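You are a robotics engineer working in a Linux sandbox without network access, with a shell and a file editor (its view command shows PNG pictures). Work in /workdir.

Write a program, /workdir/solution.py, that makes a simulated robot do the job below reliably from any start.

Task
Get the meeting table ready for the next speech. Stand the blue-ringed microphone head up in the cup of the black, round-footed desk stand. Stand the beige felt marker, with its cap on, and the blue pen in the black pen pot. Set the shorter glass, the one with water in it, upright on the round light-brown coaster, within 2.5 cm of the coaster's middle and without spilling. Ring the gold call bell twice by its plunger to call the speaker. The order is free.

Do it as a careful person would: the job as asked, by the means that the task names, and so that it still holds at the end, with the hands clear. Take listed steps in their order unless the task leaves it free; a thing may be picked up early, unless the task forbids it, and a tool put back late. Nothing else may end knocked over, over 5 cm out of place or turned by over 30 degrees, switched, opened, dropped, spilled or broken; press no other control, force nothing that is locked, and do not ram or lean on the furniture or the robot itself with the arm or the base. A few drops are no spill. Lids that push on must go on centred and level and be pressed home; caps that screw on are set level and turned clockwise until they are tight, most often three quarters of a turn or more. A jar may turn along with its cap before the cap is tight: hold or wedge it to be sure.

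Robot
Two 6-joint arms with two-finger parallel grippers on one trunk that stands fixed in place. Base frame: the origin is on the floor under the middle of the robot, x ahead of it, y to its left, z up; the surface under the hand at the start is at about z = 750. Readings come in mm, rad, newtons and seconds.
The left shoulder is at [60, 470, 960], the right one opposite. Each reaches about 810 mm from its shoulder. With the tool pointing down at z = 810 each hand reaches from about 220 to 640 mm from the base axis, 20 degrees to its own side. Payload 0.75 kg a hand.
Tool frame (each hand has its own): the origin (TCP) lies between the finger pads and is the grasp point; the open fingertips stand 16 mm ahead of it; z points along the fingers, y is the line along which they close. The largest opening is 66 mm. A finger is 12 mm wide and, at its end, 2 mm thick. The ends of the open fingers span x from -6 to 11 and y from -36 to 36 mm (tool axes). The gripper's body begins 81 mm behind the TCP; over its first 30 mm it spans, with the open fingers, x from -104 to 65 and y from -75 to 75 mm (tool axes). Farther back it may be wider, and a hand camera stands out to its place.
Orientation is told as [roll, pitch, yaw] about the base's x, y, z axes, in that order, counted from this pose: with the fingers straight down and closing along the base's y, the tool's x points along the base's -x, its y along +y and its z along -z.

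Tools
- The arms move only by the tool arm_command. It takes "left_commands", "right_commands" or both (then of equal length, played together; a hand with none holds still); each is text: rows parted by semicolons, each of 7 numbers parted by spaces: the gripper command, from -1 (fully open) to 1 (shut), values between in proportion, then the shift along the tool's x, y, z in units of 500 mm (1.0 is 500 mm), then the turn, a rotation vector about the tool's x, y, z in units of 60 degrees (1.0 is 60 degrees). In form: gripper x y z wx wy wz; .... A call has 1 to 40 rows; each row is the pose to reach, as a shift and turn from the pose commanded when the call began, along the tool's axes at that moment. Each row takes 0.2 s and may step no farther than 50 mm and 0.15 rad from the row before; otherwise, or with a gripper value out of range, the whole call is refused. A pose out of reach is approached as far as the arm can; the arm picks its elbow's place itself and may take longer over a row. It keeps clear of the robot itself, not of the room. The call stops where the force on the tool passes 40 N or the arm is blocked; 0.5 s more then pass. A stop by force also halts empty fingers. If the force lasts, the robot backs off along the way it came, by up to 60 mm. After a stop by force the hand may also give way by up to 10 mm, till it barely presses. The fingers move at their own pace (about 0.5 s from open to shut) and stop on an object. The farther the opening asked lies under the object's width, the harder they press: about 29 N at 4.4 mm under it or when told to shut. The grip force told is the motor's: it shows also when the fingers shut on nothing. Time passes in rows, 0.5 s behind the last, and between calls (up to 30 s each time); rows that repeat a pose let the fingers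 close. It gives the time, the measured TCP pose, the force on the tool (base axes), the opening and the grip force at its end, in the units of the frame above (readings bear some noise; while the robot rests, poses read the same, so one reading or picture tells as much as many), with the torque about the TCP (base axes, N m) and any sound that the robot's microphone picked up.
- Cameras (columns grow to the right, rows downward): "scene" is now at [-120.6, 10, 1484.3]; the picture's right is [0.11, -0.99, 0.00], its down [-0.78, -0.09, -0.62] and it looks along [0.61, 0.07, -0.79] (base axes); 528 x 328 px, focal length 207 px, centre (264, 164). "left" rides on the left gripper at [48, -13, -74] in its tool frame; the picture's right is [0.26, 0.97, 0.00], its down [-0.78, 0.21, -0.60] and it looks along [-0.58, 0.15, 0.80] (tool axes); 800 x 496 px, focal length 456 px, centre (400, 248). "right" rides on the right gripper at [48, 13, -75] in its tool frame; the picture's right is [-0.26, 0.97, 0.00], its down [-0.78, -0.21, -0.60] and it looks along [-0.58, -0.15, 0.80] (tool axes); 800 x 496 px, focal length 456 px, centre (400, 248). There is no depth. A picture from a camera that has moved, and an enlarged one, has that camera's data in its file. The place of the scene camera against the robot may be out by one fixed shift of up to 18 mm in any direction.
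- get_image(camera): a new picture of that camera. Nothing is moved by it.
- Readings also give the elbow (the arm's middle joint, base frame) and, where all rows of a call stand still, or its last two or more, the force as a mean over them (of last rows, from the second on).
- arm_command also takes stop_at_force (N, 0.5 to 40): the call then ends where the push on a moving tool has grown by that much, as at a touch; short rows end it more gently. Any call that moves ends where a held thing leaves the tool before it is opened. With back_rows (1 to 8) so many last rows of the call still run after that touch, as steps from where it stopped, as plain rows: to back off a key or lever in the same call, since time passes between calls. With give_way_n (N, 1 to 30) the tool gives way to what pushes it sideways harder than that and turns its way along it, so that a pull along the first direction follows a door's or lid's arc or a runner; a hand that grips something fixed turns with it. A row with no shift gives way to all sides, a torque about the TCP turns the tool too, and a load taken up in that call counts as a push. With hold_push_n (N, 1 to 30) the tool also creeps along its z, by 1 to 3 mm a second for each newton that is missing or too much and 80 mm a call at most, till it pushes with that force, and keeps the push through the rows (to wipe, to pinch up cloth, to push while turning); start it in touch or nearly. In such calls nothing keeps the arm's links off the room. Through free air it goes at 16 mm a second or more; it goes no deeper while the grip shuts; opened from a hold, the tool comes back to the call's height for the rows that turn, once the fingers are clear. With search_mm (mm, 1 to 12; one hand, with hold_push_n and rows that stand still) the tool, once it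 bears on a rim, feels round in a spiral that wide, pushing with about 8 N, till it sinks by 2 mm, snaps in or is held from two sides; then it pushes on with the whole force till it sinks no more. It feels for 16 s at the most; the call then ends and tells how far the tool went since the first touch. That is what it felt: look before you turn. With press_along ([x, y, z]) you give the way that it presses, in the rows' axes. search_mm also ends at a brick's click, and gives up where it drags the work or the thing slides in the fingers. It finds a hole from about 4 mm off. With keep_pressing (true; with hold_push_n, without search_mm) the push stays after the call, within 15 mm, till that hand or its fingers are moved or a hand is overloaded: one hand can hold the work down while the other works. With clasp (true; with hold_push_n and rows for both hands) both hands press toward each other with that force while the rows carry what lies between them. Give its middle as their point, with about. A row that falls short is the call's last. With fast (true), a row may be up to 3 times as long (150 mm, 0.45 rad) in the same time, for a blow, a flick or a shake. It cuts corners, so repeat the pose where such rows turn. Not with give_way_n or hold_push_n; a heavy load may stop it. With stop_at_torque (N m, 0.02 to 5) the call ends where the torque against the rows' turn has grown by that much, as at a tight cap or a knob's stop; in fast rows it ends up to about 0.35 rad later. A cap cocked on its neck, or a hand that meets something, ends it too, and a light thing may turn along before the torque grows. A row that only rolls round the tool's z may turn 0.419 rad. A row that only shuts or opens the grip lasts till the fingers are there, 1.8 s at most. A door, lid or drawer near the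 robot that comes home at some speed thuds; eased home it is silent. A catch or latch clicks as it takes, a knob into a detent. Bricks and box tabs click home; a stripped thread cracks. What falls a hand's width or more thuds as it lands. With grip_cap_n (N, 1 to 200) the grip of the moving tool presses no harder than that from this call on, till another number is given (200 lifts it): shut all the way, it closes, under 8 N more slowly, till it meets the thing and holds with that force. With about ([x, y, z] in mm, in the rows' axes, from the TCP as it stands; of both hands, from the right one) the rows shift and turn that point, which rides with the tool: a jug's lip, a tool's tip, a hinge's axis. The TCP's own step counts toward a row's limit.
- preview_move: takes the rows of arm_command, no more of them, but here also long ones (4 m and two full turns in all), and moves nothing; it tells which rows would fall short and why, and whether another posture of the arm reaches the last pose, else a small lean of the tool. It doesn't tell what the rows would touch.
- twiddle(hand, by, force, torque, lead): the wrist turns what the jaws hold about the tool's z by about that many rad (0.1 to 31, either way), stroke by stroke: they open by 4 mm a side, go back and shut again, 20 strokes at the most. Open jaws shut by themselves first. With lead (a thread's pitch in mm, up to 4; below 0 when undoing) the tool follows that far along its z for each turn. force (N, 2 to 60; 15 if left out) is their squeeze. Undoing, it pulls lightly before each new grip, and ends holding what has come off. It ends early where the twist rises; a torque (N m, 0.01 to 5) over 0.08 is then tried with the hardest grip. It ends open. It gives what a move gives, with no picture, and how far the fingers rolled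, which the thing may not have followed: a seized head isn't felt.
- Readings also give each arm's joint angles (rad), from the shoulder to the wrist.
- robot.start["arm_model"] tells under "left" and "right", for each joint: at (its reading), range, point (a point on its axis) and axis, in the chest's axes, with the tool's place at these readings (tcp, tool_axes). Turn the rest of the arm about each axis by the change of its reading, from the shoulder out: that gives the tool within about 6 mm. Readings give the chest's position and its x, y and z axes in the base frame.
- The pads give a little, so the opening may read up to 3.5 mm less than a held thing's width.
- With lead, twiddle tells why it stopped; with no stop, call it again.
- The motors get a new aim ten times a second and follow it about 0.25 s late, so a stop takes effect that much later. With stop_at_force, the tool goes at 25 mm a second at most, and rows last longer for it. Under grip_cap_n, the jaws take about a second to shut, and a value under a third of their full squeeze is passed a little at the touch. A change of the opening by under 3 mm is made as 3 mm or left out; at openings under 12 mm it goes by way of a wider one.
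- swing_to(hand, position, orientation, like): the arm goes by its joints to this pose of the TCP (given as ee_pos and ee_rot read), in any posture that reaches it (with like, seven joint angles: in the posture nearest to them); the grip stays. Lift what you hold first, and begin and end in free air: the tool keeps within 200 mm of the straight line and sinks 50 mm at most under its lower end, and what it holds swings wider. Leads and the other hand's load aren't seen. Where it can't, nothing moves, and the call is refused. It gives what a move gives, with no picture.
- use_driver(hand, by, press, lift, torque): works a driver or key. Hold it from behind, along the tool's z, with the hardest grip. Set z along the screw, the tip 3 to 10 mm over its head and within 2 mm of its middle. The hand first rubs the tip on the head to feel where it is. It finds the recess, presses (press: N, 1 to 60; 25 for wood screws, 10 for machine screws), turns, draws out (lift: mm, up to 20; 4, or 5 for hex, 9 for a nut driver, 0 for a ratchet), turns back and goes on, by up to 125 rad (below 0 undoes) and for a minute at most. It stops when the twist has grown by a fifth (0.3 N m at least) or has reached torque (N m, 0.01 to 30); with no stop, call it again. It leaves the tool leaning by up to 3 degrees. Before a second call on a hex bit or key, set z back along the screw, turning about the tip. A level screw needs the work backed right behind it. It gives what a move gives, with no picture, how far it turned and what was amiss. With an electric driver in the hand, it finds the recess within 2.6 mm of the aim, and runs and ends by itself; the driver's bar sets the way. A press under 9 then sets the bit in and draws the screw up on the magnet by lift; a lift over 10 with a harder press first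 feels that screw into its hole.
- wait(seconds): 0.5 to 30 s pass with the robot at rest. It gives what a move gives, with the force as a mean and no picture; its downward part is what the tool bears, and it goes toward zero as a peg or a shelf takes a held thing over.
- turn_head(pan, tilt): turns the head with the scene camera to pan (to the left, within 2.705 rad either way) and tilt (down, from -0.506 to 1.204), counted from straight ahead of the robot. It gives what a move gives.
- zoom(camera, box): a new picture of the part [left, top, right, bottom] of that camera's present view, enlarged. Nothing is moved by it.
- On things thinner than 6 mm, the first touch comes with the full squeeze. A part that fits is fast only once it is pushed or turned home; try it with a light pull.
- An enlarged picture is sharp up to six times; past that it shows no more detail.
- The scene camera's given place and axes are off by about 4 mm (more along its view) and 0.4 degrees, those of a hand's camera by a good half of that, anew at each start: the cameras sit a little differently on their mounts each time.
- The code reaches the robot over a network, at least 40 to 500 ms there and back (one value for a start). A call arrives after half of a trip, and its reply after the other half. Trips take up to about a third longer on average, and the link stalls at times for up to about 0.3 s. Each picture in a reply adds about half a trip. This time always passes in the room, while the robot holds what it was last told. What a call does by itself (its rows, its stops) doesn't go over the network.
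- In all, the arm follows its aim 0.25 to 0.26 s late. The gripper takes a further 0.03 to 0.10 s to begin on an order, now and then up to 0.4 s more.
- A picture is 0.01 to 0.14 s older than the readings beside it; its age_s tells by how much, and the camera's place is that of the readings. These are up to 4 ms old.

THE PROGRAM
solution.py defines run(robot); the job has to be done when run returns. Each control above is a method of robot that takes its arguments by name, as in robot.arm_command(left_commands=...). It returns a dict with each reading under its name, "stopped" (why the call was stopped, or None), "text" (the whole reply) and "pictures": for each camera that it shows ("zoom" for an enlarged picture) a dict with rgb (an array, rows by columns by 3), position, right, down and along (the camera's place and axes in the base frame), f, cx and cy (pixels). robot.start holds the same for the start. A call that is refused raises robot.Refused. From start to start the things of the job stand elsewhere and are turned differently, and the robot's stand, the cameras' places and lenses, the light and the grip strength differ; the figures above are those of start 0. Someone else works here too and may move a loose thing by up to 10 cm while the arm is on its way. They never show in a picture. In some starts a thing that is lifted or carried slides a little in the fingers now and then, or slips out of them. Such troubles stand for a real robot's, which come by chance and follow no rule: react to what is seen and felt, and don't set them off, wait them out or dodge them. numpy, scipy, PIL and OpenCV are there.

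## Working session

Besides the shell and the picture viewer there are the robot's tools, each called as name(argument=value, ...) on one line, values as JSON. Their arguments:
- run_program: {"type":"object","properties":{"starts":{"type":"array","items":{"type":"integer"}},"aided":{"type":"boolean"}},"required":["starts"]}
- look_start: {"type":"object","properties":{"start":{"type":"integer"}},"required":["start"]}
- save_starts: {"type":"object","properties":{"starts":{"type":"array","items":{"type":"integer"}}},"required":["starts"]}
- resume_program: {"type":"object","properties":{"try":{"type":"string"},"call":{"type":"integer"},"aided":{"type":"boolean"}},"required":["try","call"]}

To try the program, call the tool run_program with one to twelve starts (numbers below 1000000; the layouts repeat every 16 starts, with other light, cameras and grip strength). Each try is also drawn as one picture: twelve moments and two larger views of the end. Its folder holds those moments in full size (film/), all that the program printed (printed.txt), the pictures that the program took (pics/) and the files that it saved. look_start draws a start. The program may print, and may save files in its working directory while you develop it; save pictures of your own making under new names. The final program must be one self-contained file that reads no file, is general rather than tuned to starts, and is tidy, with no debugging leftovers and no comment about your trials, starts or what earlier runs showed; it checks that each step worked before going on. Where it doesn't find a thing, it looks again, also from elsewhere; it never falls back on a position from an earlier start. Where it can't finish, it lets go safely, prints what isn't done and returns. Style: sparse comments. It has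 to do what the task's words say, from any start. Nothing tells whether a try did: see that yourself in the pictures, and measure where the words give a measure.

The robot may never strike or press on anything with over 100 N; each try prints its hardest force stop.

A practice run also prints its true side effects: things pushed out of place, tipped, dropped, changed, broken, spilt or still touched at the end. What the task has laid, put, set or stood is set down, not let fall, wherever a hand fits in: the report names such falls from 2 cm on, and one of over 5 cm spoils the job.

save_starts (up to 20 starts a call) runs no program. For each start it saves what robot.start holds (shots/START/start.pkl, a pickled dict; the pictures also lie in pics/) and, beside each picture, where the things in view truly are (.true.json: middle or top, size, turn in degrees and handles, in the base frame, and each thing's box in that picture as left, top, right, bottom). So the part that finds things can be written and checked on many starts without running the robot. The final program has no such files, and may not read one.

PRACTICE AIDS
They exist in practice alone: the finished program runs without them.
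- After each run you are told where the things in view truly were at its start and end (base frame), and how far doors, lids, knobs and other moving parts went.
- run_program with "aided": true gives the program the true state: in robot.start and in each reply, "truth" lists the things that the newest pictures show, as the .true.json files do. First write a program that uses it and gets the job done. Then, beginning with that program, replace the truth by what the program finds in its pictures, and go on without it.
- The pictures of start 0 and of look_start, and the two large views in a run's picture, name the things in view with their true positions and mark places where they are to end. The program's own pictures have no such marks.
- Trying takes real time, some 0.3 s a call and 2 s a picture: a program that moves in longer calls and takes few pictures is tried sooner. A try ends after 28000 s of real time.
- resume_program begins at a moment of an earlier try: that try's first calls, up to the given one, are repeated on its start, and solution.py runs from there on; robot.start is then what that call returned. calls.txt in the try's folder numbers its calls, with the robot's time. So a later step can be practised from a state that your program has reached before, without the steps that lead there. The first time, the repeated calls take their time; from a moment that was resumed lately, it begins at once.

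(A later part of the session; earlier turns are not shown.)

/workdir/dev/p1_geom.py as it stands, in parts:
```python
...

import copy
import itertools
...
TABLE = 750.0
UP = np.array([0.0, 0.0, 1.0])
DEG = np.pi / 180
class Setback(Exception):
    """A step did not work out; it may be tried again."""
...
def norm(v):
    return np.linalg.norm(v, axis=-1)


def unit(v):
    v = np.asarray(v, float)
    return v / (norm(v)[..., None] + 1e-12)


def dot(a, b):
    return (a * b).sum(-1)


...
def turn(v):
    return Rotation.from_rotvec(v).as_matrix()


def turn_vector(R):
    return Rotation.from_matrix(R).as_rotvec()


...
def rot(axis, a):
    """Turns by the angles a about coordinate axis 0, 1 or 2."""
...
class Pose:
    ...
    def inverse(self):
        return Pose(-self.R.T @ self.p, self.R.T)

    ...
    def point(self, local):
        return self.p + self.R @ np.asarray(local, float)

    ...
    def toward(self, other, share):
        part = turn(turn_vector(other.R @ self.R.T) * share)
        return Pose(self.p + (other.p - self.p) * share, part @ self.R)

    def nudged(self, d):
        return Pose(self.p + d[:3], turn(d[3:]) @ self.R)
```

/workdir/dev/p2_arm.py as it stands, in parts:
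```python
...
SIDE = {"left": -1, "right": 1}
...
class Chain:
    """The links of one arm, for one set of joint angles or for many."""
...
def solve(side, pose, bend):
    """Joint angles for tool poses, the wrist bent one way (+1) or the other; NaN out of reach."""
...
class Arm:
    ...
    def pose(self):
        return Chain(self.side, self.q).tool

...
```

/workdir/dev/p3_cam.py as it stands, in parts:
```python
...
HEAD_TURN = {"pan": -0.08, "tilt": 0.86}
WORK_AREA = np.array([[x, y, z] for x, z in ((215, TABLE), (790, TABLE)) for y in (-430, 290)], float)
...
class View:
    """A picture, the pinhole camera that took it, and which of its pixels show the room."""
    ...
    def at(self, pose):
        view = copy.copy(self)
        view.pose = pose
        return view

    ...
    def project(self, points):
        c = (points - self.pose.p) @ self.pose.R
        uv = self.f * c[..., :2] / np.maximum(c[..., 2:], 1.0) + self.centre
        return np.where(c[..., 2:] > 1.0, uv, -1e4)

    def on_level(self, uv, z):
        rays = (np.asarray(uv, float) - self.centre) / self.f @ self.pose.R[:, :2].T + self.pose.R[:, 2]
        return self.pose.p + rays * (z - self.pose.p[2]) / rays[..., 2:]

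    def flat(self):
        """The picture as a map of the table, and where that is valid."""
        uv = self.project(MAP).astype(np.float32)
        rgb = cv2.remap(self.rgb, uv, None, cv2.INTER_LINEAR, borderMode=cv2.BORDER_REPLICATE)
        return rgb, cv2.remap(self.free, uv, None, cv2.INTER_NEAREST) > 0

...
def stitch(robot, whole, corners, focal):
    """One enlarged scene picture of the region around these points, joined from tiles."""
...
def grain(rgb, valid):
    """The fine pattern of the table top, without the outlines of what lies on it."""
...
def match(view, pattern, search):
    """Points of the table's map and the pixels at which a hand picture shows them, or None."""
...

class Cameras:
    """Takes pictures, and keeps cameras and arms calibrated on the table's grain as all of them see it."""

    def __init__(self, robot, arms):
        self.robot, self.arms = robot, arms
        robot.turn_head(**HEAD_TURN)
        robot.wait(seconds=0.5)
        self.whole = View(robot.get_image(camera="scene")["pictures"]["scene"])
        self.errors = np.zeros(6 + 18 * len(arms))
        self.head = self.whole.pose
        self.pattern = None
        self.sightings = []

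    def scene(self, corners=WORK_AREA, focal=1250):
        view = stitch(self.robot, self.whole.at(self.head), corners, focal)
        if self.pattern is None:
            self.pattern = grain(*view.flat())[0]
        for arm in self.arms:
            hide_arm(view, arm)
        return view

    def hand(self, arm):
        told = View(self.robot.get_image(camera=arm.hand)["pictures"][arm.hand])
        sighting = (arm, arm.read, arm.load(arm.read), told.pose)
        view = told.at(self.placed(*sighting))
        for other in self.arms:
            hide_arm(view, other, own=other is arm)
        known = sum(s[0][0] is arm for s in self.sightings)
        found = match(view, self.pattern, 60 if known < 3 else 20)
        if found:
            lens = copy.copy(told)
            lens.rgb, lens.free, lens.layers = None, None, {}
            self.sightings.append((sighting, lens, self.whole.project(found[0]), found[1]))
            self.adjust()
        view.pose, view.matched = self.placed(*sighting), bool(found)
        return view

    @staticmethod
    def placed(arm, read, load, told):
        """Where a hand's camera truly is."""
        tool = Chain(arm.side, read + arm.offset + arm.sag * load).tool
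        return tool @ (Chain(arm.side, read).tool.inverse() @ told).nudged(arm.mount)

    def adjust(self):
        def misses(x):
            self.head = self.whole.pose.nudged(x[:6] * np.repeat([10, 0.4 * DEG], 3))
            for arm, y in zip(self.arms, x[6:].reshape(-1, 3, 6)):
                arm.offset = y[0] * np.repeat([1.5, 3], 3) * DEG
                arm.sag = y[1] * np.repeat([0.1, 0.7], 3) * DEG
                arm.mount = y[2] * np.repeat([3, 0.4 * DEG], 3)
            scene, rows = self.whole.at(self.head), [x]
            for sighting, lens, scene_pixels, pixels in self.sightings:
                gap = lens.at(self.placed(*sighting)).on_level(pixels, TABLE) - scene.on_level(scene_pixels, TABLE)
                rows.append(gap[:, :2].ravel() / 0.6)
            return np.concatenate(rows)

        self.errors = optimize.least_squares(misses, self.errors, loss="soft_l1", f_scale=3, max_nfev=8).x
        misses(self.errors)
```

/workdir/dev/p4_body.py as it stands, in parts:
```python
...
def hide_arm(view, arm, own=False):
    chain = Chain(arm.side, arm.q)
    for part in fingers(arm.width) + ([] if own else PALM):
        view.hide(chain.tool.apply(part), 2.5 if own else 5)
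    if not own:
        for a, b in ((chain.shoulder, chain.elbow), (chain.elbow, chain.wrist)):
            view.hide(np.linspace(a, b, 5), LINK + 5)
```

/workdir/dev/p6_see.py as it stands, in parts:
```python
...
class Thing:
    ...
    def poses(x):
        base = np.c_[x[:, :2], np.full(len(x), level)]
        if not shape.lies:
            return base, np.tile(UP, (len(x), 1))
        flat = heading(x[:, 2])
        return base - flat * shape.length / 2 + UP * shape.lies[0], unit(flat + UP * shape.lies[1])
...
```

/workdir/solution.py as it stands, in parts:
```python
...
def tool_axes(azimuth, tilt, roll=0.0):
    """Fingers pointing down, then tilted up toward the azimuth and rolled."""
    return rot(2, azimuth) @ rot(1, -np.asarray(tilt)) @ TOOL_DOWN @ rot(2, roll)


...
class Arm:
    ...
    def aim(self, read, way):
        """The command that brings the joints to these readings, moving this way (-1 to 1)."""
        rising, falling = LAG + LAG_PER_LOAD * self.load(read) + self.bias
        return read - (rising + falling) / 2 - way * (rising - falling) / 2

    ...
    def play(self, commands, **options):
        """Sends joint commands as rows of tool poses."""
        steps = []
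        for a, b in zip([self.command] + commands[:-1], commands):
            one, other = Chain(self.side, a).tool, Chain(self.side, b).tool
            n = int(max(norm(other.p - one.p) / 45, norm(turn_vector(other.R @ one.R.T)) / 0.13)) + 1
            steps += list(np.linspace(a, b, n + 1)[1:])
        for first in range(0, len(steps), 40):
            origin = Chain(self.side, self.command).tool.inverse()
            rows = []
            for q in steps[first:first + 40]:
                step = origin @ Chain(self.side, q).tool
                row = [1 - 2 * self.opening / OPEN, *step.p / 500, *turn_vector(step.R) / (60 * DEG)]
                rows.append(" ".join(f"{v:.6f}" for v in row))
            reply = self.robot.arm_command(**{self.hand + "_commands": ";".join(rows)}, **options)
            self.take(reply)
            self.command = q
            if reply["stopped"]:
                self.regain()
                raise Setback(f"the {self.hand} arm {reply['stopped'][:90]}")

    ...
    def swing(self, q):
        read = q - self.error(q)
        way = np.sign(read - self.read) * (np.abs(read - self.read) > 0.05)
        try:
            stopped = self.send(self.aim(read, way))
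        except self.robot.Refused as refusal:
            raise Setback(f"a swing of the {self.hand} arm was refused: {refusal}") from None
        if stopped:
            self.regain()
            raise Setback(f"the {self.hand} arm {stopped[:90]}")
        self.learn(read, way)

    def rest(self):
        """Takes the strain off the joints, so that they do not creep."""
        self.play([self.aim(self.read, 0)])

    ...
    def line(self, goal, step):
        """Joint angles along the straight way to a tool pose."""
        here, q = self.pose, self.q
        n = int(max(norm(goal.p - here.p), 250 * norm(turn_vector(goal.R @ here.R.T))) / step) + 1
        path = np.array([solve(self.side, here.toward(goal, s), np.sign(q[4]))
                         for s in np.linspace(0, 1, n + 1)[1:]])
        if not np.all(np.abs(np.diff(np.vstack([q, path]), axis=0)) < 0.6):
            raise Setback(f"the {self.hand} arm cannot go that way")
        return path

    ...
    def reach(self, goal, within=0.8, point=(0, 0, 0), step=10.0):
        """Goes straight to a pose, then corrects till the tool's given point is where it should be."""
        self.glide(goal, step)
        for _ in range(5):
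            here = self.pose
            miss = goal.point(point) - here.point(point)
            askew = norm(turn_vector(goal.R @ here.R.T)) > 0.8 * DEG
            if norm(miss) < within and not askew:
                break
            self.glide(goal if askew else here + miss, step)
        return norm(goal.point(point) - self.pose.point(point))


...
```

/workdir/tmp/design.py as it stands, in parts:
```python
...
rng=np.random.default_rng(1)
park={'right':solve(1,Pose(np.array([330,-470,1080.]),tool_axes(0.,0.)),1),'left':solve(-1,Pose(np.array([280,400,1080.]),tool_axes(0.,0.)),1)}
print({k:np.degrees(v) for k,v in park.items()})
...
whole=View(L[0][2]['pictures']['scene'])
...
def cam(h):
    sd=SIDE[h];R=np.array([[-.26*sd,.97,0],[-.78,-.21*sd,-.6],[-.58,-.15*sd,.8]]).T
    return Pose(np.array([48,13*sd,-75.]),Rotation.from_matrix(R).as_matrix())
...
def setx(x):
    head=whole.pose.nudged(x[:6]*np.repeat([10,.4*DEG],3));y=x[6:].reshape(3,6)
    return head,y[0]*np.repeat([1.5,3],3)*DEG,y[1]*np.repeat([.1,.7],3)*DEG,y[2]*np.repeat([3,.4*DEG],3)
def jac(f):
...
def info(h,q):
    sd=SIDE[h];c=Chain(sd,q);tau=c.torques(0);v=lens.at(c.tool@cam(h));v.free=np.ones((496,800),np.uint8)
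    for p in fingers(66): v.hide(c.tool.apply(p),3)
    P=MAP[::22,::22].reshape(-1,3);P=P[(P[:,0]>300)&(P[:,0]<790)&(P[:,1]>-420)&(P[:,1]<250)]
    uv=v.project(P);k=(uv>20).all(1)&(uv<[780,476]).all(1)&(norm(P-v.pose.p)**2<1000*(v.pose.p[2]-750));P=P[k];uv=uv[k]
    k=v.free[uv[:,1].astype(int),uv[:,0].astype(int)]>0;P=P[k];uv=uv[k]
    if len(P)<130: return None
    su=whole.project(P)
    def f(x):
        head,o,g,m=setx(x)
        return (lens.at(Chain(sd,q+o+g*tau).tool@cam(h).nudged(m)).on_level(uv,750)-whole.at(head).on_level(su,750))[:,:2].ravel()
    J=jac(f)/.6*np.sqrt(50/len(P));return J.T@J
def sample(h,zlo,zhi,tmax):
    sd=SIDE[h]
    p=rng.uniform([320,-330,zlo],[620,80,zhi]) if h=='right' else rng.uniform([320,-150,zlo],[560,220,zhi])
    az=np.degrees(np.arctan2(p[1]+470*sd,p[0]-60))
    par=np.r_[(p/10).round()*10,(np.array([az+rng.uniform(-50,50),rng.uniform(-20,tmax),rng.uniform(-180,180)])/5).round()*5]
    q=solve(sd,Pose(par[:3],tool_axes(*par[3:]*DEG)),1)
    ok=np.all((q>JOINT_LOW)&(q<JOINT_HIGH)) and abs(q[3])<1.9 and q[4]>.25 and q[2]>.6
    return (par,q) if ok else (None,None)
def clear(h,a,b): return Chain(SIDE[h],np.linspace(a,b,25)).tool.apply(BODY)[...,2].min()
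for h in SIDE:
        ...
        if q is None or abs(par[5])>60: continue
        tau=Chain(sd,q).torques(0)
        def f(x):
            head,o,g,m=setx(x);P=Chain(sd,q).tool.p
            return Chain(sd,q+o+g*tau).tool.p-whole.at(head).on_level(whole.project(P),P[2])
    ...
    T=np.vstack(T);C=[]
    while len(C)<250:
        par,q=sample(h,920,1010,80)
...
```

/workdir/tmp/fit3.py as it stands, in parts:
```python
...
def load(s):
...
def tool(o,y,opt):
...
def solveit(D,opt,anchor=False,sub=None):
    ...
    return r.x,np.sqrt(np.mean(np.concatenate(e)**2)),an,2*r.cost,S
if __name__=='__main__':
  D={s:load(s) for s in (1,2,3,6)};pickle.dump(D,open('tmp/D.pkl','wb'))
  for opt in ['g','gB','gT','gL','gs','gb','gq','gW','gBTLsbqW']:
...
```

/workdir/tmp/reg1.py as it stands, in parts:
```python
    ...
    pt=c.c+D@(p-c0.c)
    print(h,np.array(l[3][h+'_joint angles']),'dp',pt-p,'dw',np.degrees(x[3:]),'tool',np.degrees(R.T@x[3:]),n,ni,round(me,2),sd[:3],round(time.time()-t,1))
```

```bash
cd /workdir; cat > tmp/fit4.py <<'E'
exec(open('tmp/fit3.py').read().split("if __name__")[0])
D=pickle.load(open('tmp/D.pkl','rb'))
def basis(o):
    sd=SIDE[o['h']];c=Chain(sd,o['q']);eye=o['v'].pose.p;R=c.tool.R;pts=[c.shoulder]*2+[c.elbow]+[c.wrist]*3
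    tw=lambda ax,pt:np.r_[np.cross(ax,eye-pt),ax]
    tr=lambda d:np.r_[d,0,0,0]
    J=np.array([tw(a,p) for a,p in zip(c.axes,pts)]).T*DEG
    I=np.eye(3);waist=rot(2,sd*o['q'][0]);up=waist@rot(1,o['q'][1]);fore=waist@rot(1,o['q'][1]+o['q'][2])
    B={'o':J*3,'m':np.array([tr(R[:,i]*3) for i in range(3)]+[tw(R[:,i],eye)*.4*DEG for i in range(3)]).T,
     'g':J*o['tau']*np.repeat([.2,1.5],3),'s':(J*np.tanh(o['tau']/.02)*.3)[:,3:],'b':J*o['lag']*.2,'q':J*(o['q']-[.7,.4,1.4,0,1,0])*.5,
     'B':np.array([tr(I[i]*5) for i in range(3)]).T,'T':np.array([tw(I[i],c.shoulder)*.5*DEG for i in range(2)]).T,
     'L':np.array([tr(unit(c.elbow-c.shoulder)*2),tr(unit(c.wrist-c.elbow)*2)]).T,
     'W':np.array([tw(R[:,i],c.wrist)*DEG for i in range(2)]).T,
     'A':np.array([tw(waist[:,0],c.shoulder),tw(up[:,0],c.elbow),tw(up[:,2],c.elbow),tw(fore[:,0],c.wrist)]).T*.4*DEG,
     'P':np.array([tr(waist[:,0]),tr(waist[:,1]),tr(fore[:,0])]).T*2,
     'c':np.hstack([J*np.sin(o['q']*2),J*np.cos(o['q']*2)])*.2,
     'F':np.array([tw(waist[:,1],c.shoulder-UP*130)*o['tau'][1]*.1*DEG]).T}
    return B
def prep(d):
    W,O,A=d;x,rms,an,cost,S=solveit(d,'g');st=np.array([.1]*3+[1e-4]*3+[.1]*3+[1e-4]*3)
    s0=np.r_[S.pose.p-W.pose.p,turn_vector(S.pose.R@W.pose.R.T)]
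    for o in O:
        y=x[6+n*(o['h']=='left'):][:n];P=tool(o,y,'g')@o['rel'].nudged(y[6:12]*np.repeat([3,.4*DEG],3))
        # linearise about the simple model's pose, but keep only the part the linear basis cannot give
        Bs=basis(o);lin=Bs['o']@y[:6]+Bs['m']@y[6:12]+Bs['g']@y[12:18]
        f=lambda z:(o['v'].at(P.nudged(z[:6])).on_level(o['B'],750)-S.at(S.pose.nudged(z[6:])).on_level(o['su'],750))[:,:2].ravel()/.35
        r=f(np.zeros(12));J=np.array([(f(np.eye(12)[i]*st[i])-r)/st[i] for i in range(12)]).T
        o['Q']=np.linalg.qr(np.c_[J,r-J@np.r_[lin,s0]],mode='r')[:12];o['Bs']=Bs
    f=lambda z:np.array([(S.at(S.pose.nudged(z)).on_level(u,p[2])-p)[:2] for u,p in A]).ravel()/.5
    r=f(np.zeros(6));J=np.array([(f(np.eye(6)[i]*st[i])-r)/st[i] for i in range(6)]).T
    return O,np.c_[J,r-J@s0]
if not os.path.exists('tmp/E.pkl'): pickle.dump([prep(d) for d in D.values()],open('tmp/E.pkl','wb'))
E=pickle.load(open('tmp/E.pkl','rb'))
def lin(e,opt,anchor=1,sp=.15,sr=.03):
    O,An=e;m=sum(O[0]['Bs'][k].shape[1] for k in opt);N=6+2*m+6*len(O);rows=[];rhs=[]
    ss=np.repeat([10,.4*DEG],3);sv=np.repeat([sp,sr*DEG],3)
    for k,o in enumerate(O):
        A=np.zeros((12,N));Q=o['Q'];b=6+m*(o['h']=='left')
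        A[:,:6]=Q[:,6:12]*ss;A[:,b:b+m]=Q[:,:6]@np.hstack([o['Bs'][c] for c in opt]);A[:,6+2*m+6*k:][:,:6]=Q[:,:6]*sv
        rows.append(A);rhs.append(-Q[:,12])
    A=np.zeros((len(An),N));A[:,:6]=An[:,:6]*ss*anchor;rows.append(A);rhs.append(-An[:,6]*anchor)
    A=np.vstack(rows+[np.eye(N)]);b=np.r_[np.concatenate(rhs),np.zeros(N)]
    x=np.linalg.solve(A.T@A,A.T@b)
    return ((A@x-b)**2).sum()+np.linalg.slogdet(A.T@A)[1],x,m
def ev(opt): return np.array([lin(e,opt)[0] for e in E])
opt='om';base=ev(opt);print(opt,base)
for it in range(7):
    res={c:ev(opt+c) for c in 'gsbqBTLWAPcF' if c not in opt}
    print('   ',{c:int((v-base).sum()) for c,v in res.items()})
    c=min(res,key=lambda c:res[c].sum());opt+=c;base=res[c];print(opt,base)
opt='omBTLgsbA'
for e in E:
    _,x,m=lin(e,opt)
    for y in(x[6:6+m],x[6+m:6+2*m]):
        i=0;out=[]
        for c in opt: k=e[0][0]['Bs'][c].shape[1];out.append(c+str(y[i:i+k].round(1)));i+=k
        print(*out)
E
time python tmp/fit4.py
```

```text
om [2990.21 3355.92 4741.24 3117.93]
    {'g': -288, 's': 11, 'b': -61, 'q': -436, 'B': -2062, 'T': -1043, 'L': -990, 'W': 28, 'A': -486, 'P': -1127, 'c': -531, 'F': -42}
omB [2521.65 2646.28 4124.61 2850.29]
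    {'g': 23, 's': 58, 'b': 97, 'q': 136, 'T': -789, 'L': -80, 'W': 29, 'A': -251, 'P': -105, 'c': 47, 'F': 6}
omBT [2506.66 2377.47 4066.25 2402.95]
    {'g': 54, 's': 106, 'b': 127, 'q': 113, 'L': -37, 'W': 29, 'A': -19, 'P': -36, 'c': 140, 'F': 17}
omBTL [2510.34 2386.99 4009.21 2409.73]
    {'g': 61, 's': 107, 'b': 130, 'q': 128, 'W': 29, 'A': -34, 'P': -20, 'c': 157, 'F': 12}
omBTLA [2535.63 2397.11 3923.8  2425.12]
    {'g': 68, 's': 67, 'b': 123, 'q': 124, 'W': 29, 'P': -22, 'c': 143, 'F': 10}
omBTLAP [2536.02 2404.57 3888.15 2430.68]
    {'g': 68, 's': 82, 'b': 123, 'q': 122, 'W': 30, 'c': 159, 'F': 15}
omBTLAPF [2542.09 2408.62 3890.14 2433.86]
    {'g': 49, 's': 81, 'b': 121, 'q': 63, 'W': 30, 'c': 127}
omBTLAPFW [2549.42 2416.   3897.35 2442.05]
o[-0.3 -0.1  0.   0.9 -0.2 -0.9] m[ 0.9 -0.4 -0.3  0.2 -0.3 -0.1] B[-0.5 -0.2 -0.5] T[ 0.2 -0.3] L[-0.5 -0.6] g[ 0.   0.1 -0.2 -0.2 -0.   0.1] s[ 0.1  0.  -0. ] b[-0.1 -0.   0.   0.1 -0.1  0.1] A[0.4 0.1 0.1 0.2]
o[-0.1  0.  -0.1  0.4 -0.2  0.3] m[-0.9 -0.5 -0.7  0.8 -0.2  0.1] B[-0.5 -0.1 -0.1] T[-0.2  0.1] L[-0.7 -0.3] g[ 0.   0.1 -0.1 -0.   0.   0.1] s[ 0.  -0.  -0.1] b[ 0.1  0.1  0.1 -0.   0.   0. ] A[ 0.2 -0.  -0.   0. ]
o[-0.1 -0.1  0.1  0.5  1.2  0.1] m[ 0.1  0.5 -0.5  0.3  0.7  0. ] B[ 2.5 -0.2  0. ] T[ 0.3 -0.1] L[-0.4  0.1] g[ 0.   0.2 -0.5  0.3 -0.2 -0.4] s[-0.   0.1 -0.2] b[ 0.   0.2  0.  -0.1  0.1  0.1] A[ 0.1  0.  -0.2 -0.2]
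o[ 0.3  0.   0.2 -1.  -0.7 -1.1] m[-1.3  0.1  0.6  0.1 -0.2  0.2] B[-0.5 -0.6  0. ] T[ 0.4 -1. ] L[-0.3 -0.4] g[ 0.   0.  -0.2  0.2  0.1  0.1] s[-0.   0.1 -0. ] b[-0.1 -0.  -0.  -0.1 -0.  -0. ] A[-0.3  0.2 -0.1  0.1]
o[ 0.1 -0.2  0.1 -0.3 -0.1  0.6] m[-0.5 -0.3 -0.6  0.1  0.5  0.1] B[ 0.6  1.  -0.2] T[-0.1  0.4] L[-1.1 -0.7] g[ 0.   0.2 -0.3  0.  -0.  -0. ] s[-0.   0.1  0. ] b[-0.   0.1 -0.   0.1  0.1 -0. ] A[ 0.1  0.1 -0.4  0.1]
o[ 0.1  0.3  0.2 -0.5  0.6  0.2] m[-0.6  0.  -0.3  0.1 -0.7 -0. ] B[ 2.8 -0.7 -0.3] T[-1.6 -0.4] L[-0.4 -2.1] g[ 0.   0.1 -0.6 -0.7  0.3  0.1] s[ 0.6 -0.8  0.2] b[ 0.  -0.1 -0.6  0.7 -0.8  0.3] A[-0.2  0.3 -0.8 -1.3]
o[-0.2  0.3 -0.1  0.7  0.3  0.5] m[-0.1 -0.7 -0.2 -0.3 -0.1  0.2] B[ 0.9 -0.7 -0.2] T[ 0.5 -1.5] L[-0.  -0.3] g[ 0.  -0.1  0.4  0.1  0.1 -0.5] s[-0.  -0.2  0.1] b[ 0.  -0.   0.  -0.1  0.1  0. ] A[ 0.1 -0.  -0.1 -0.1]
o[-0.1 -0.3 -0.2  0.2  0.4  0.7] m[-0.1  0.1 -1.3  0.1  0.1 -0. ] B[ 0.8 -0.2 -0.6] T[0.  1.2] L[-0.5  0. ] g[ 0.   0.1  0.7 -0.2 -0.3  0.2] s[ 0.3  0.2 -0.1] b[ 0.1 -0.1 -0.  -0.6 -0.   0. ] A[ 0.9  0.1 -0.9  0.1]
real	0m12.330s
user	0m12.841s
sys	0m0.149s
```

```bash
cd /workdir
cat > dev/p2_arm.py <<'E'


# -------------------------------------------------------------------- arms

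SIDE = {"left": -1, "right": 1}
TOOL_DOWN = np.diag([-1.0, 1.0, -1.0])
JOINT_LOW = np.array([-3.054, -1.815, 0.035, -3.054, -1.833, -3.054]) + 0.11
JOINT_HIGH = np.array([3.054, 1.222, 3.107, 3.054, 2.199, 3.054]) - 0.11
OPEN = 66.0

# How far each joint trails its command as it rises and as it falls,
# unloaded and for each N m that it bears.
LAG = np.array([[-0.14, -0.30, -0.10, -0.15, -0.22, -0.25], [0.14, 0.70, -0.15, 0.15, 0.22, 0.2]]) * DEG
LAG_PER_LOAD = np.array([[0, 0.10, 0.04, 0.7, 0.3, 0.3], [0, 0.28, 0.30, 0.9, 0.5, 0.5]]) * DEG

# Likely errors of an arm: joint readings, place and tilt of its foot, link lengths, camera mount.
ARM_ERRORS = np.r_[np.repeat([1.2, 3], 3) * DEG, 7, 5, 3, 0.5 * DEG, 0.5 * DEG, 1.5, 1.5, np.repeat([3, 0.4 * DEG], 3)]


def tool_axes(azimuth, tilt, roll=0.0):
    """Fingers pointing down, then tilted up toward the azimuth and rolled."""
    return rot(2, azimuth) @ rot(1, -np.asarray(tilt)) @ TOOL_DOWN @ rot(2, roll)


@dataclass
class Links:
    shoulder: np.ndarray
    elbow: np.ndarray
    wrist: np.ndarray
    tool: Pose
    axes: list

    def torques(self, payload):
        pivots = [self.shoulder] * 2 + [self.elbow] + [self.wrist] * 3
        masses = [(1, 0.8, (self.shoulder + self.elbow) / 2), (2, 0.6, (self.elbow + self.wrist) / 2),
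                  (5, 0.8, self.wrist + self.tool.R @ [-10, 0, 70]), (5, payload, self.tool.p)]
        return np.stack([sum(9.8e-3 * kg * dot(np.cross(UP, at - pivots[j]), self.axes[j])
                             for last, kg, at in masses if j <= last) for j in range(6)], -1)


class Build:
    """An arm's kinematics, for one set of joint readings or for many at once."""

    def __init__(self, side, errors=ARM_ERRORS * 0):
        self.side, self.offset, self.mount = side, errors[:6], errors[13:]
        self.foot = Pose([60, -470 * side, 960] + errors[6:9], turn([*errors[9:11], 0]))
        self.upper, self.fore, self.hand = np.array([59.5, 0, 300 + errors[11]]), 300 + errors[12], 199.7

    def links(self, q):
        q, side = q + self.offset, self.side
        waist = self.foot.R @ rot(2, side * q[..., 0])
        fore = waist @ rot(1, q[..., 1] + q[..., 2])
        rolled = fore @ rot(2, side * q[..., 3])
        R = rolled @ rot(1, q[..., 4]) @ rot(2, side * q[..., 5])
        elbow = self.foot.p + waist @ rot(1, q[..., 1]) @ self.upper
        wrist = elbow + fore[..., 2] * self.fore
        axes = [side * waist[..., 2], waist[..., 1], waist[..., 1],
                side * fore[..., 2], rolled[..., 1], side * R[..., 2]]
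        return Links(np.broadcast_to(self.foot.p, wrist.shape), elbow, wrist,
                     Pose(wrist + R[..., 2] * self.hand, R), axes)

    def tool(self, q):
        return self.links(q).tool

    def solve(self, pose, bend):
        """Joint readings for tool poses, the wrist bent one way (+1) or the other; NaN out of reach."""
        w = (pose.p - self.hand * pose.R[..., 2] - self.foot.p) @ self.foot.R
        upper, crook, side = norm(self.upper), np.arctan2(self.upper[0], self.upper[2]), self.side
        waist = np.arctan2(w[..., 1], w[..., 0])
        elbow = np.arccos(np.clip((dot(w, w) - upper**2 - self.fore**2) / (2 * upper * self.fore), -1, 1))
        lean = np.arctan2(norm(w[..., :2]), w[..., 2])
        lean = lean - np.arctan2(self.fore * np.sin(elbow), upper + self.fore * np.cos(elbow))
        M = np.swapaxes(self.foot.R @ rot(2, waist) @ rot(1, lean + elbow), -1, -2) @ pose.R
        q = np.stack([side * waist, lean - crook, elbow + crook,
                      side * np.arctan2(bend * M[..., 1, 2], bend * M[..., 0, 2]),
                      bend * np.arccos(np.clip(M[..., 2, 2], -1, 1)),
                      side * np.arctan2(bend * M[..., 2, 1], -bend * M[..., 2, 0])], -1)
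        return np.where(norm(w)[..., None] < upper + self.fore, q - self.offset, np.nan)


class Arm:
    """One arm, steered by joint angles so that each joint's friction can be allowed for."""

    def __init__(self, robot, hand):
        self.robot, self.hand, self.side = robot, hand, SIDE[hand]
        self.told = self.true = Build(self.side)
        self.bias = np.zeros((2, 6))
        self.held = None
        self.opening = OPEN
        self.heard = []
        self.take(robot.start)
        self.command = self.q

    def take(self, reply):
        self.q = np.delete(np.array(reply[self.hand + "_joint angles"], float), 2)
        R = Rotation.from_euler("xyz", reply[self.hand + "_ee_rot"]).as_matrix() @ TOOL_DOWN
        finer = self.told.solve(Pose(np.array(reply[self.hand + "_ee_pos"], float), R), 1)[:3]
        if np.all(np.abs(finer - self.q[:3]) < 0.003):
            self.q[:3] = finer
        self.width = float(reply[self.hand + "_width"])
        self.heard += [line[6:].strip() for line in reply["text"].split("\n") if line.startswith("heard:")]

    @property
    def pose(self):
        return self.true.tool(self.q)

    def aim(self, q, way):
        """The command that brings the joints to these readings, moving this way (-1 to 1)."""
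        load = self.told.links(q).torques(self.held.shape.mass if self.held else 0.0)
        rising, falling = LAG + LAG_PER_LOAD * load + self.bias
        return q - (rising + falling) / 2 - way * (rising - falling) / 2

    def learn(self, q, way):
        for row, moved in zip(self.bias, (way > 0, way < 0)):
            row += moved * np.clip(self.q - q, -0.008, 0.008) * [0.3, 0.5, 0.35, 0.2, 0.2, 0.2]
        self.bias[:] = np.clip(self.bias, -0.015, 0.015)

    def play(self, commands, **options):
        """Sends joint commands as rows of tool poses."""
        steps = []
        for a, b in zip([self.command] + commands[:-1], commands):
            one, other = self.told.tool(a), self.told.tool(b)
            n = int(max(norm(other.p - one.p) / 45, norm(turn_vector(other.R @ one.R.T)) / 0.13)) + 1
            steps += list(np.linspace(a, b, n + 1)[1:])
        for first in range(0, len(steps), 40):
            origin, rows = self.told.tool(self.command).inverse(), []
            for q in steps[first:first + 40]:
                step = origin @ self.told.tool(q)
                row = [1 - 2 * self.opening / OPEN, *step.p / 500, *turn_vector(step.R) / (60 * DEG)]
                rows.append(" ".join(f"{v:.6f}" for v in row))
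            reply = self.robot.arm_command(**{self.hand + "_commands": ";".join(rows)}, **options)
            self.take(reply)
            self.command = q
            self.check(reply)

    def send(self, command):
        pose = self.told.tool(command)
        reply = self.robot.swing_to(
            hand=self.hand, position=pose.p.tolist(), like=np.insert(command, 2, 0.0).tolist(),
            orientation=Rotation.from_matrix(pose.R @ TOOL_DOWN).as_euler("xyz").tolist())
        self.take(reply)
        self.command = command
        return reply

    def check(self, reply):
        """After a stop the command is not known, so it is set to where the arm is."""
        if reply["stopped"]:
            self.command = self.q
            with contextlib.suppress(self.robot.Refused):
                self.send(self.aim(self.q, 0))
            raise Setback(f"the {self.hand} arm was {reply['stopped'][:120]}")

    def swing(self, q):
        way = np.sign(q - self.q) * (np.abs(q - self.q) > 0.05)
        try:
            self.check(self.send(self.aim(q, way)))
        except self.robot.Refused as refusal:
            raise Setback(f"a swing of the {self.hand} arm was refused: {refusal}") from None
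        self.learn(q, way)

    def rest(self):
        """Takes the strain off the joints, so that they do not creep."""
        self.play([self.aim(self.q, 0)])

    def grip(self, opening):
        self.opening = float(np.clip(opening, 0, OPEN))
        self.play([self.command] * 3)
        return self.width

    def commands(self, path):
        """Commands along a path, each joint's friction taken up before it has to turn."""
        way, commands = np.zeros(6), []
        for a, b in zip(path, path[1:]):
            new = np.where(np.abs(b - a) > 0.02 * DEG, np.sign(b - a), way)
            if np.any(new[:3] != way[:3]):
                commands.append(self.aim(a, np.where(new == way, way, 0.8 * new)))
            way = new
            commands.append(self.aim(b, way))
        return commands, way

    def line(self, goal, step, start=None):
        """Joint angles along the straight way to a tool pose, slowing toward its end."""
        start = self.q if start is None else start
        here = self.true.tool(start)
        n = int(max(norm(goal.p - here.p), 250 * norm(turn_vector(goal.R @ here.R.T))) / step) + 1
        shares = np.r_[np.arange(1, n), n - 0.35, n] / n
        path = np.array([start] + [self.true.solve(here.toward(goal, s), np.sign(start[4])) for s in shares])
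        if not np.all(np.abs(np.diff(path, axis=0)) < 0.6):
            raise Setback(f"the {self.hand} arm cannot go that way")
        return path

    def glide(self, goal, step=10.0, free=True):
        """Moves in a straight line; if it may touch something (not free), the push stays on."""
        path = self.line(goal, step)
        commands, way = self.commands(path)
        self.play(commands + commands[-1:] * 2 + [self.aim(path[-1], 0)] * free)
        if free:
            self.learn(path[-1], way * ((path[-1] - path[0]) * way > 0.4 * DEG))

    def reach(self, goal, within=1.0, point=(0, 0, 0), step=10.0):
        """Goes straight to a pose, then corrects till the tool's given point is where it should be."""
        self.glide(goal, step)
        for _ in range(6):
            here = self.pose
            miss = goal.point(point) - here.point(point)
            askew = norm(turn_vector(goal.R @ here.R.T)) > 1.2 * DEG
            if norm(miss) < within and not askew:
                break
            self.glide(goal if askew else here + miss, step)
E
sed -i 's/^import copy/import contextlib\nimport copy/' dev/p1_geom.py
python - <<'E'
s=open('dev/p3_cam.py').read()
a=s.index('class Cameras')
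s=s[:a]+'''class Cameras:
    """Takes pictures, and keeps cameras and arms calibrated on the table's grain as all of them see it."""

    def __init__(self, robot, arms):
        self.robot, self.arms = robot, arms
        robot.turn_head(**HEAD_TURN)
        robot.wait(seconds=0.5)
        self.whole = View(robot.get_image(camera="scene")["pictures"]["scene"])
        self.head = self.whole.pose
        self.errors = np.zeros(6 + len(ARM_ERRORS) * len(arms))
        self.pattern = None
        self.sightings = []

    def scene(self, corners=WORK_AREA, focal=1250):
        view = stitch(self.robot, self.whole.at(self.head), corners, focal)
        for arm in self.arms:
            hide_arm(view, arm)
        if self.pattern is None:
            self.pattern = grain(*view.flat())[0]
            self.mapped = self.whole
        return view

    def hand(self, arm):
        view = View(self.robot.get_image(camera=arm.hand)["pictures"][arm.hand])
        q, on_tool = arm.q, arm.told.tool(arm.q).inverse() @ view.pose

        def place():
            return arm.true.tool(q) @ on_tool.nudged(arm.true.mount)

        view.pose = place()
        for other in self.arms:
            hide_arm(view, other, own=other is arm)
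        found = match(view, self.pattern, 60 if self.calibrated(arm) < 4 else 20)
        if found:
            lens = view.at(view.pose)
            lens.rgb = lens.free = lens.layers = None
            self.sightings.append((arm, place, lens, found[1], self.whole.project(found[0])))
            self.adjust()
            view.pose = place()
        return view

    def calibrated(self, arm):
        return sum(sighting[0] is arm for sighting in self.sightings)

    def adjust(self):
        def misses(x):
            self.head = self.whole.pose.nudged(x[:6] * np.repeat([10, 0.4 * DEG], 3))
            for arm, errors in zip(self.arms, x[6:].reshape(len(self.arms), -1)):
                arm.true = Build(arm.side, errors * ARM_ERRORS)
            scene, rows = self.whole.at(self.head), [x / 3]
            for _, place, lens, pixels, scene_pixels in self.sightings:
                gap = lens.at(place()).on_level(pixels, TABLE) - scene.on_level(scene_pixels, TABLE)
                rows.append(gap[:, :2].ravel() / 1.5)
            return np.concatenate(rows)

        self.errors = optimize.least_squares(misses, self.errors, loss="soft_l1", max_nfev=6).x
        misses(self.errors)
'''.replace("            self.mapped = self.whole\n","")
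open('dev/p3_cam.py','w').write(s)
s=open('dev/p4_body.py').read()
s=s.replace("Chain(arm.side, arm.q)","arm.true.links(arm.q)").replace("chain.","links.").replace("chain =","links =")
open('dev/p4_body.py','w').write(s)

s=open('tmp/design.py').read()
s=s.replace("solve(1,","Build(1).solve(").replace("solve(-1,","Build(-1).solve(").replace("solve(sd,","Build(sd).solve(").replace("Chain(SIDE[h],np.linspace(a,b,25))","Build(SIDE[h]).links(np.linspace(a,b,25))")
s=s.replace("c=Chain(sd,q);tau=c.torques(0)","c=Build(sd).links(q)").replace("        tau=Chain(sd,q).torques(0)\n","").replace("24","25")
s=s.replace(""";y=x[6:].reshape(3,6)
    return head,y[0]*np.repeat([1.5,3],3)*DEG,y[1]*np.repeat([.1,.7],3)*DEG,y[2]*np.repeat([3,.4*DEG],3)""","\n    return head,Build(sd,x[6:]*ARM_ERRORS)")
s=s.replace("head,o,g,m=setx(x)","head,b=setx(x)").replace("Chain(sd,q+o+g*tau).tool@cam(h).nudged(m)","b.tool(q)@cam(h).nudged(b.mount)").replace("Chain(sd,q+o+g*tau).tool","b.tool(q)").replace("Chain(sd,q).tool","Build(sd).tool(q)").replace("(4,5,6)","(5,6,7)").replace("n>4","n>5").replace("len(C)<250","len(C)<400")
open('tmp/design.py','w').write(s)
E
time python tmp/design.py
```

```text
{'right': array([  0.  , -16.77, 103.85,   0.  ,  92.92,   0.  ]), 'left': array([ 17.65, -24.13, 110.  ,  -0.  ,  94.13,  17.65])}
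left 5 1.109038638450348 (np.float64(8.733446504599325), (229, 203, 310, 136, 43), np.float64(915.02512185412))
left 6 1.0922507030751893 (np.float64(10.093522502770623), (76, 238, 256, 310, 171, 43), np.float64(909.0020416635919))
    [490, -110, 980, -40, 50, 120] [57, 53, 35, -18, 45, -96]
    [320, 120, 1000, -10, 60, -130] [74, 3, 118, -73, 55, -121]
    [510, 180, 1000, 5, 5, 105] [34, 36, 49, -3, 92, -66]
    [420, -90, 970, -70, 60, -120] [53, 34, 76, 55, 18, 58]
    [470, 190, 950, -80, 60, 135] [16, 19, 107, 77, 53, 111]
    [350, 90, 940, -35, -15, -55] [51, 37, 58, 4, 99, 71]
left 7 1.0842720677399766 (np.float64(9.862249679819374), (85, 181, 30, 203, 310, 162, 43), np.float64(917.645329842632))
    [360, 130, 960, -30, 50, 140] [58, 1, 123, -68, 22, -55]
    [320, 30, 1000, -20, 60, -105] [76, 13, 104, -73, 48, -153]
    [360, -110, 990, -15, 55, -155] [75, 46, 48, -53, 63, -130]
    [450, 140, 1000, -15, -10, 95] [39, 43, 36, 4, 110, -70]
    [420, -90, 970, -70, 60, -120] [53, 34, 76, 55, 18, 58]
    [450, 210, 990, -75, 50, -115] [18, 8, 108, 58, 49, 23]
    [350, 90, 940, -35, -15, -55] [51, 37, 58, 4, 99, 71]
right 5 1.1138135177178528 (np.float64(8.543712689852242), (17, 394, 339, 224, 188), np.float64(908.1487380650867))
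right 6 1.0920874923714028 (np.float64(11.91011039734128), (271, 232, 135, 157, 95, 323), np.float64(915.6491959938976))
    [370, -310, 950, 75, 40, 85] [7, -6, 129, 49, 52, -12]
    [520, 10, 950, 55, 55, 130] [43, 36, 75, 33, 18, 92]
    [610, -160, 980, 80, 55, -120] [16, 42, 57, 55, 64, 158]
    [320, -160, 980, 35, -15, 35] [48, 20, 79, 3, 95, 48]
    [330, -160, 980, 15, 60, -135] [69, -2, 130, -83, 45, -20]
    [360, -310, 990, 5, 55, 120] [47, -22, 143, -73, 35, -144]
right 7 1.0834040207017754 (np.float64(12.290805262552349), (271, 157, 369, 135, 24, 248, 130), np.float64(915.6491959938976))
    [370, -310, 950, 75, 40, 85] [7, -6, 129, 49, 52, -12]
    [320, -160, 980, 35, -15, 35] [48, 20, 79, 3, 95, 48]
    [350, -320, 1010, 45, 55, -120] [11, -29, 144, 63, 31, 160]
    [610, -160, 980, 80, 55, -120] [16, 42, 57, 55, 64, 158]
    [530, -300, 1000, 50, 20, 165] [15, 17, 81, 12, 66, 127]
    [370, -160, 960, 25, 50, -100] [55, -1, 126, -69, 24, -12]
    [460, 40, 950, 5, 55, 165] [64, 46, 56, -56, 58, -113]
real	0m10.945s
user	0m10.593s
sys	0m0.192s
```

```bash
cd /workdir; sed -e 's/for n in (5,6,7):/Cv=np.linalg.inv(np.eye(25)+sum(c[2] for c in C));w,U=np.linalg.eigh(Cv);print(w[-7:]);print(U[:,-5:].T.round(2));print(np.sqrt(np.diag(T@Cv@T.T)).reshape(-1,3).mean(0));print((T@U[:,-6:]).std(0),(T@U[:,-6:]).reshape(-1,3,6).mean(0))\n    for n in ():/' tmp/design.py > tmp/t.py; python tmp/t.py; grep -n "def f" -A3 tmp/design.py
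```

```text
{'right': array([  0.  , -16.77, 103.85,   0.  ,  92.92,   0.  ]), 'left': array([ 17.65, -24.13, 110.  ,  -0.  ,  94.13,  17.65])}
[0. 0. 1. 1. 1. 1. 1.]
[[-0.   -0.    0.    0.    0.   -0.    0.    0.   -0.   -0.   -0.   -0.13  0.    0.    0.    0.    0.    0.    0.   -0.03 -0.11  0.    0.    0.   -0.98]
 [-0.01 -0.09  0.24  0.   -0.   -0.    0.    0.03 -0.03 -0.   -0.    0.    0.07  0.12  0.22 -0.   -0.    0.66  0.64  0.05 -0.01  0.13 -0.    0.    0.  ]
 [-0.1  -0.41  0.01  0.   -0.   -0.24  0.08  0.   -0.   -0.   -0.    0.   -0.02 -0.87  0.01 -0.   -0.    0.04  0.04  0.   -0.    0.01 -0.    0.    0.  ]
 [ 0.59 -0.12 -0.01 -0.    0.    0.41 -0.14 -0.    0.    0.    0.   -0.    0.65 -0.15 -0.01  0.    0.   -0.03 -0.02 -0.    0.   -0.01  0.   -0.   -0.  ]
 [-0.1  -0.17  0.01  0.   -0.    0.78 -0.26  0.   -0.   -0.   -0.    0.   -0.51 -0.14  0.01 -0.   -0.    0.03  0.03  0.   -0.    0.01 -0.    0.    0.  ]]
[0.51 0.2  0.83]
[0.24 0.   0.59 0.04 0.02 0.02] [[ 0.14 -0.   -0.5  -0.03  0.02 -0.02]
 [-0.27  0.    0.16  0.01 -0.01  0.01]
 [-0.31  0.    0.83  0.05 -0.03  0.03]]
[0. 0. 1. 1. 1. 1. 1.]
[[-0.    0.    0.   -0.    0.    0.    0.    0.   -0.   -0.   -0.   -0.13  0.   -0.    0.   -0.    0.    0.    0.   -0.03  0.11  0.   -0.    0.    0.98]
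 [-0.05  0.09  0.24 -0.   -0.    0.03  0.01  0.03 -0.03 -0.   -0.    0.    0.01 -0.11  0.22 -0.   -0.    0.66  0.64  0.05  0.01  0.13  0.   -0.   -0.  ]
 [ 0.01  0.46  0.01 -0.   -0.   -0.04 -0.01  0.   -0.   -0.   -0.    0.   -0.    0.89  0.01 -0.   -0.    0.04  0.04  0.    0.    0.01  0.   -0.   -0.  ]
 [-0.58 -0.   -0.    0.    0.    0.05  0.02 -0.    0.    0.    0.   -0.   -0.81  0.01 -0.    0.    0.   -0.01 -0.01 -0.   -0.   -0.   -0.    0.    0.  ]
 [-0.17 -0.07 -0.01  0.    0.    0.91  0.3  -0.    0.    0.    0.   -0.    0.18  0.08 -0.01  0.    0.   -0.02 -0.01 -0.   -0.   -0.   -0.    0.    0.  ]]
[0.51 0.16 0.87]
[0.49 0.   0.6  0.04 0.01 0.01] [[ 0.02 -0.   -0.51 -0.03  0.01  0.01]
 [-0.11 -0.   -0.02 -0.    0.    0.  ]
 [-0.99  0.    0.86  0.05 -0.02 -0.02]]
25:    def f(x):
26-        head,b=setx(x)
27-        return (lens.at(b.tool(q)@cam(h).nudged(b.mount)).on_level(uv,750)-whole.at(head).on_level(su,750))[:,:2].ravel()
28-    J=jac(f)/.6*np.sqrt(50/len(P));return J.T@J
--
43:        def f(x):
44-            head,b=setx(x);P=Build(sd).tool(q).p
45-            return b.tool(q).p-whole.at(head).on_level(whole.project(P),P[2])
46-        T.append(jac(f))
```

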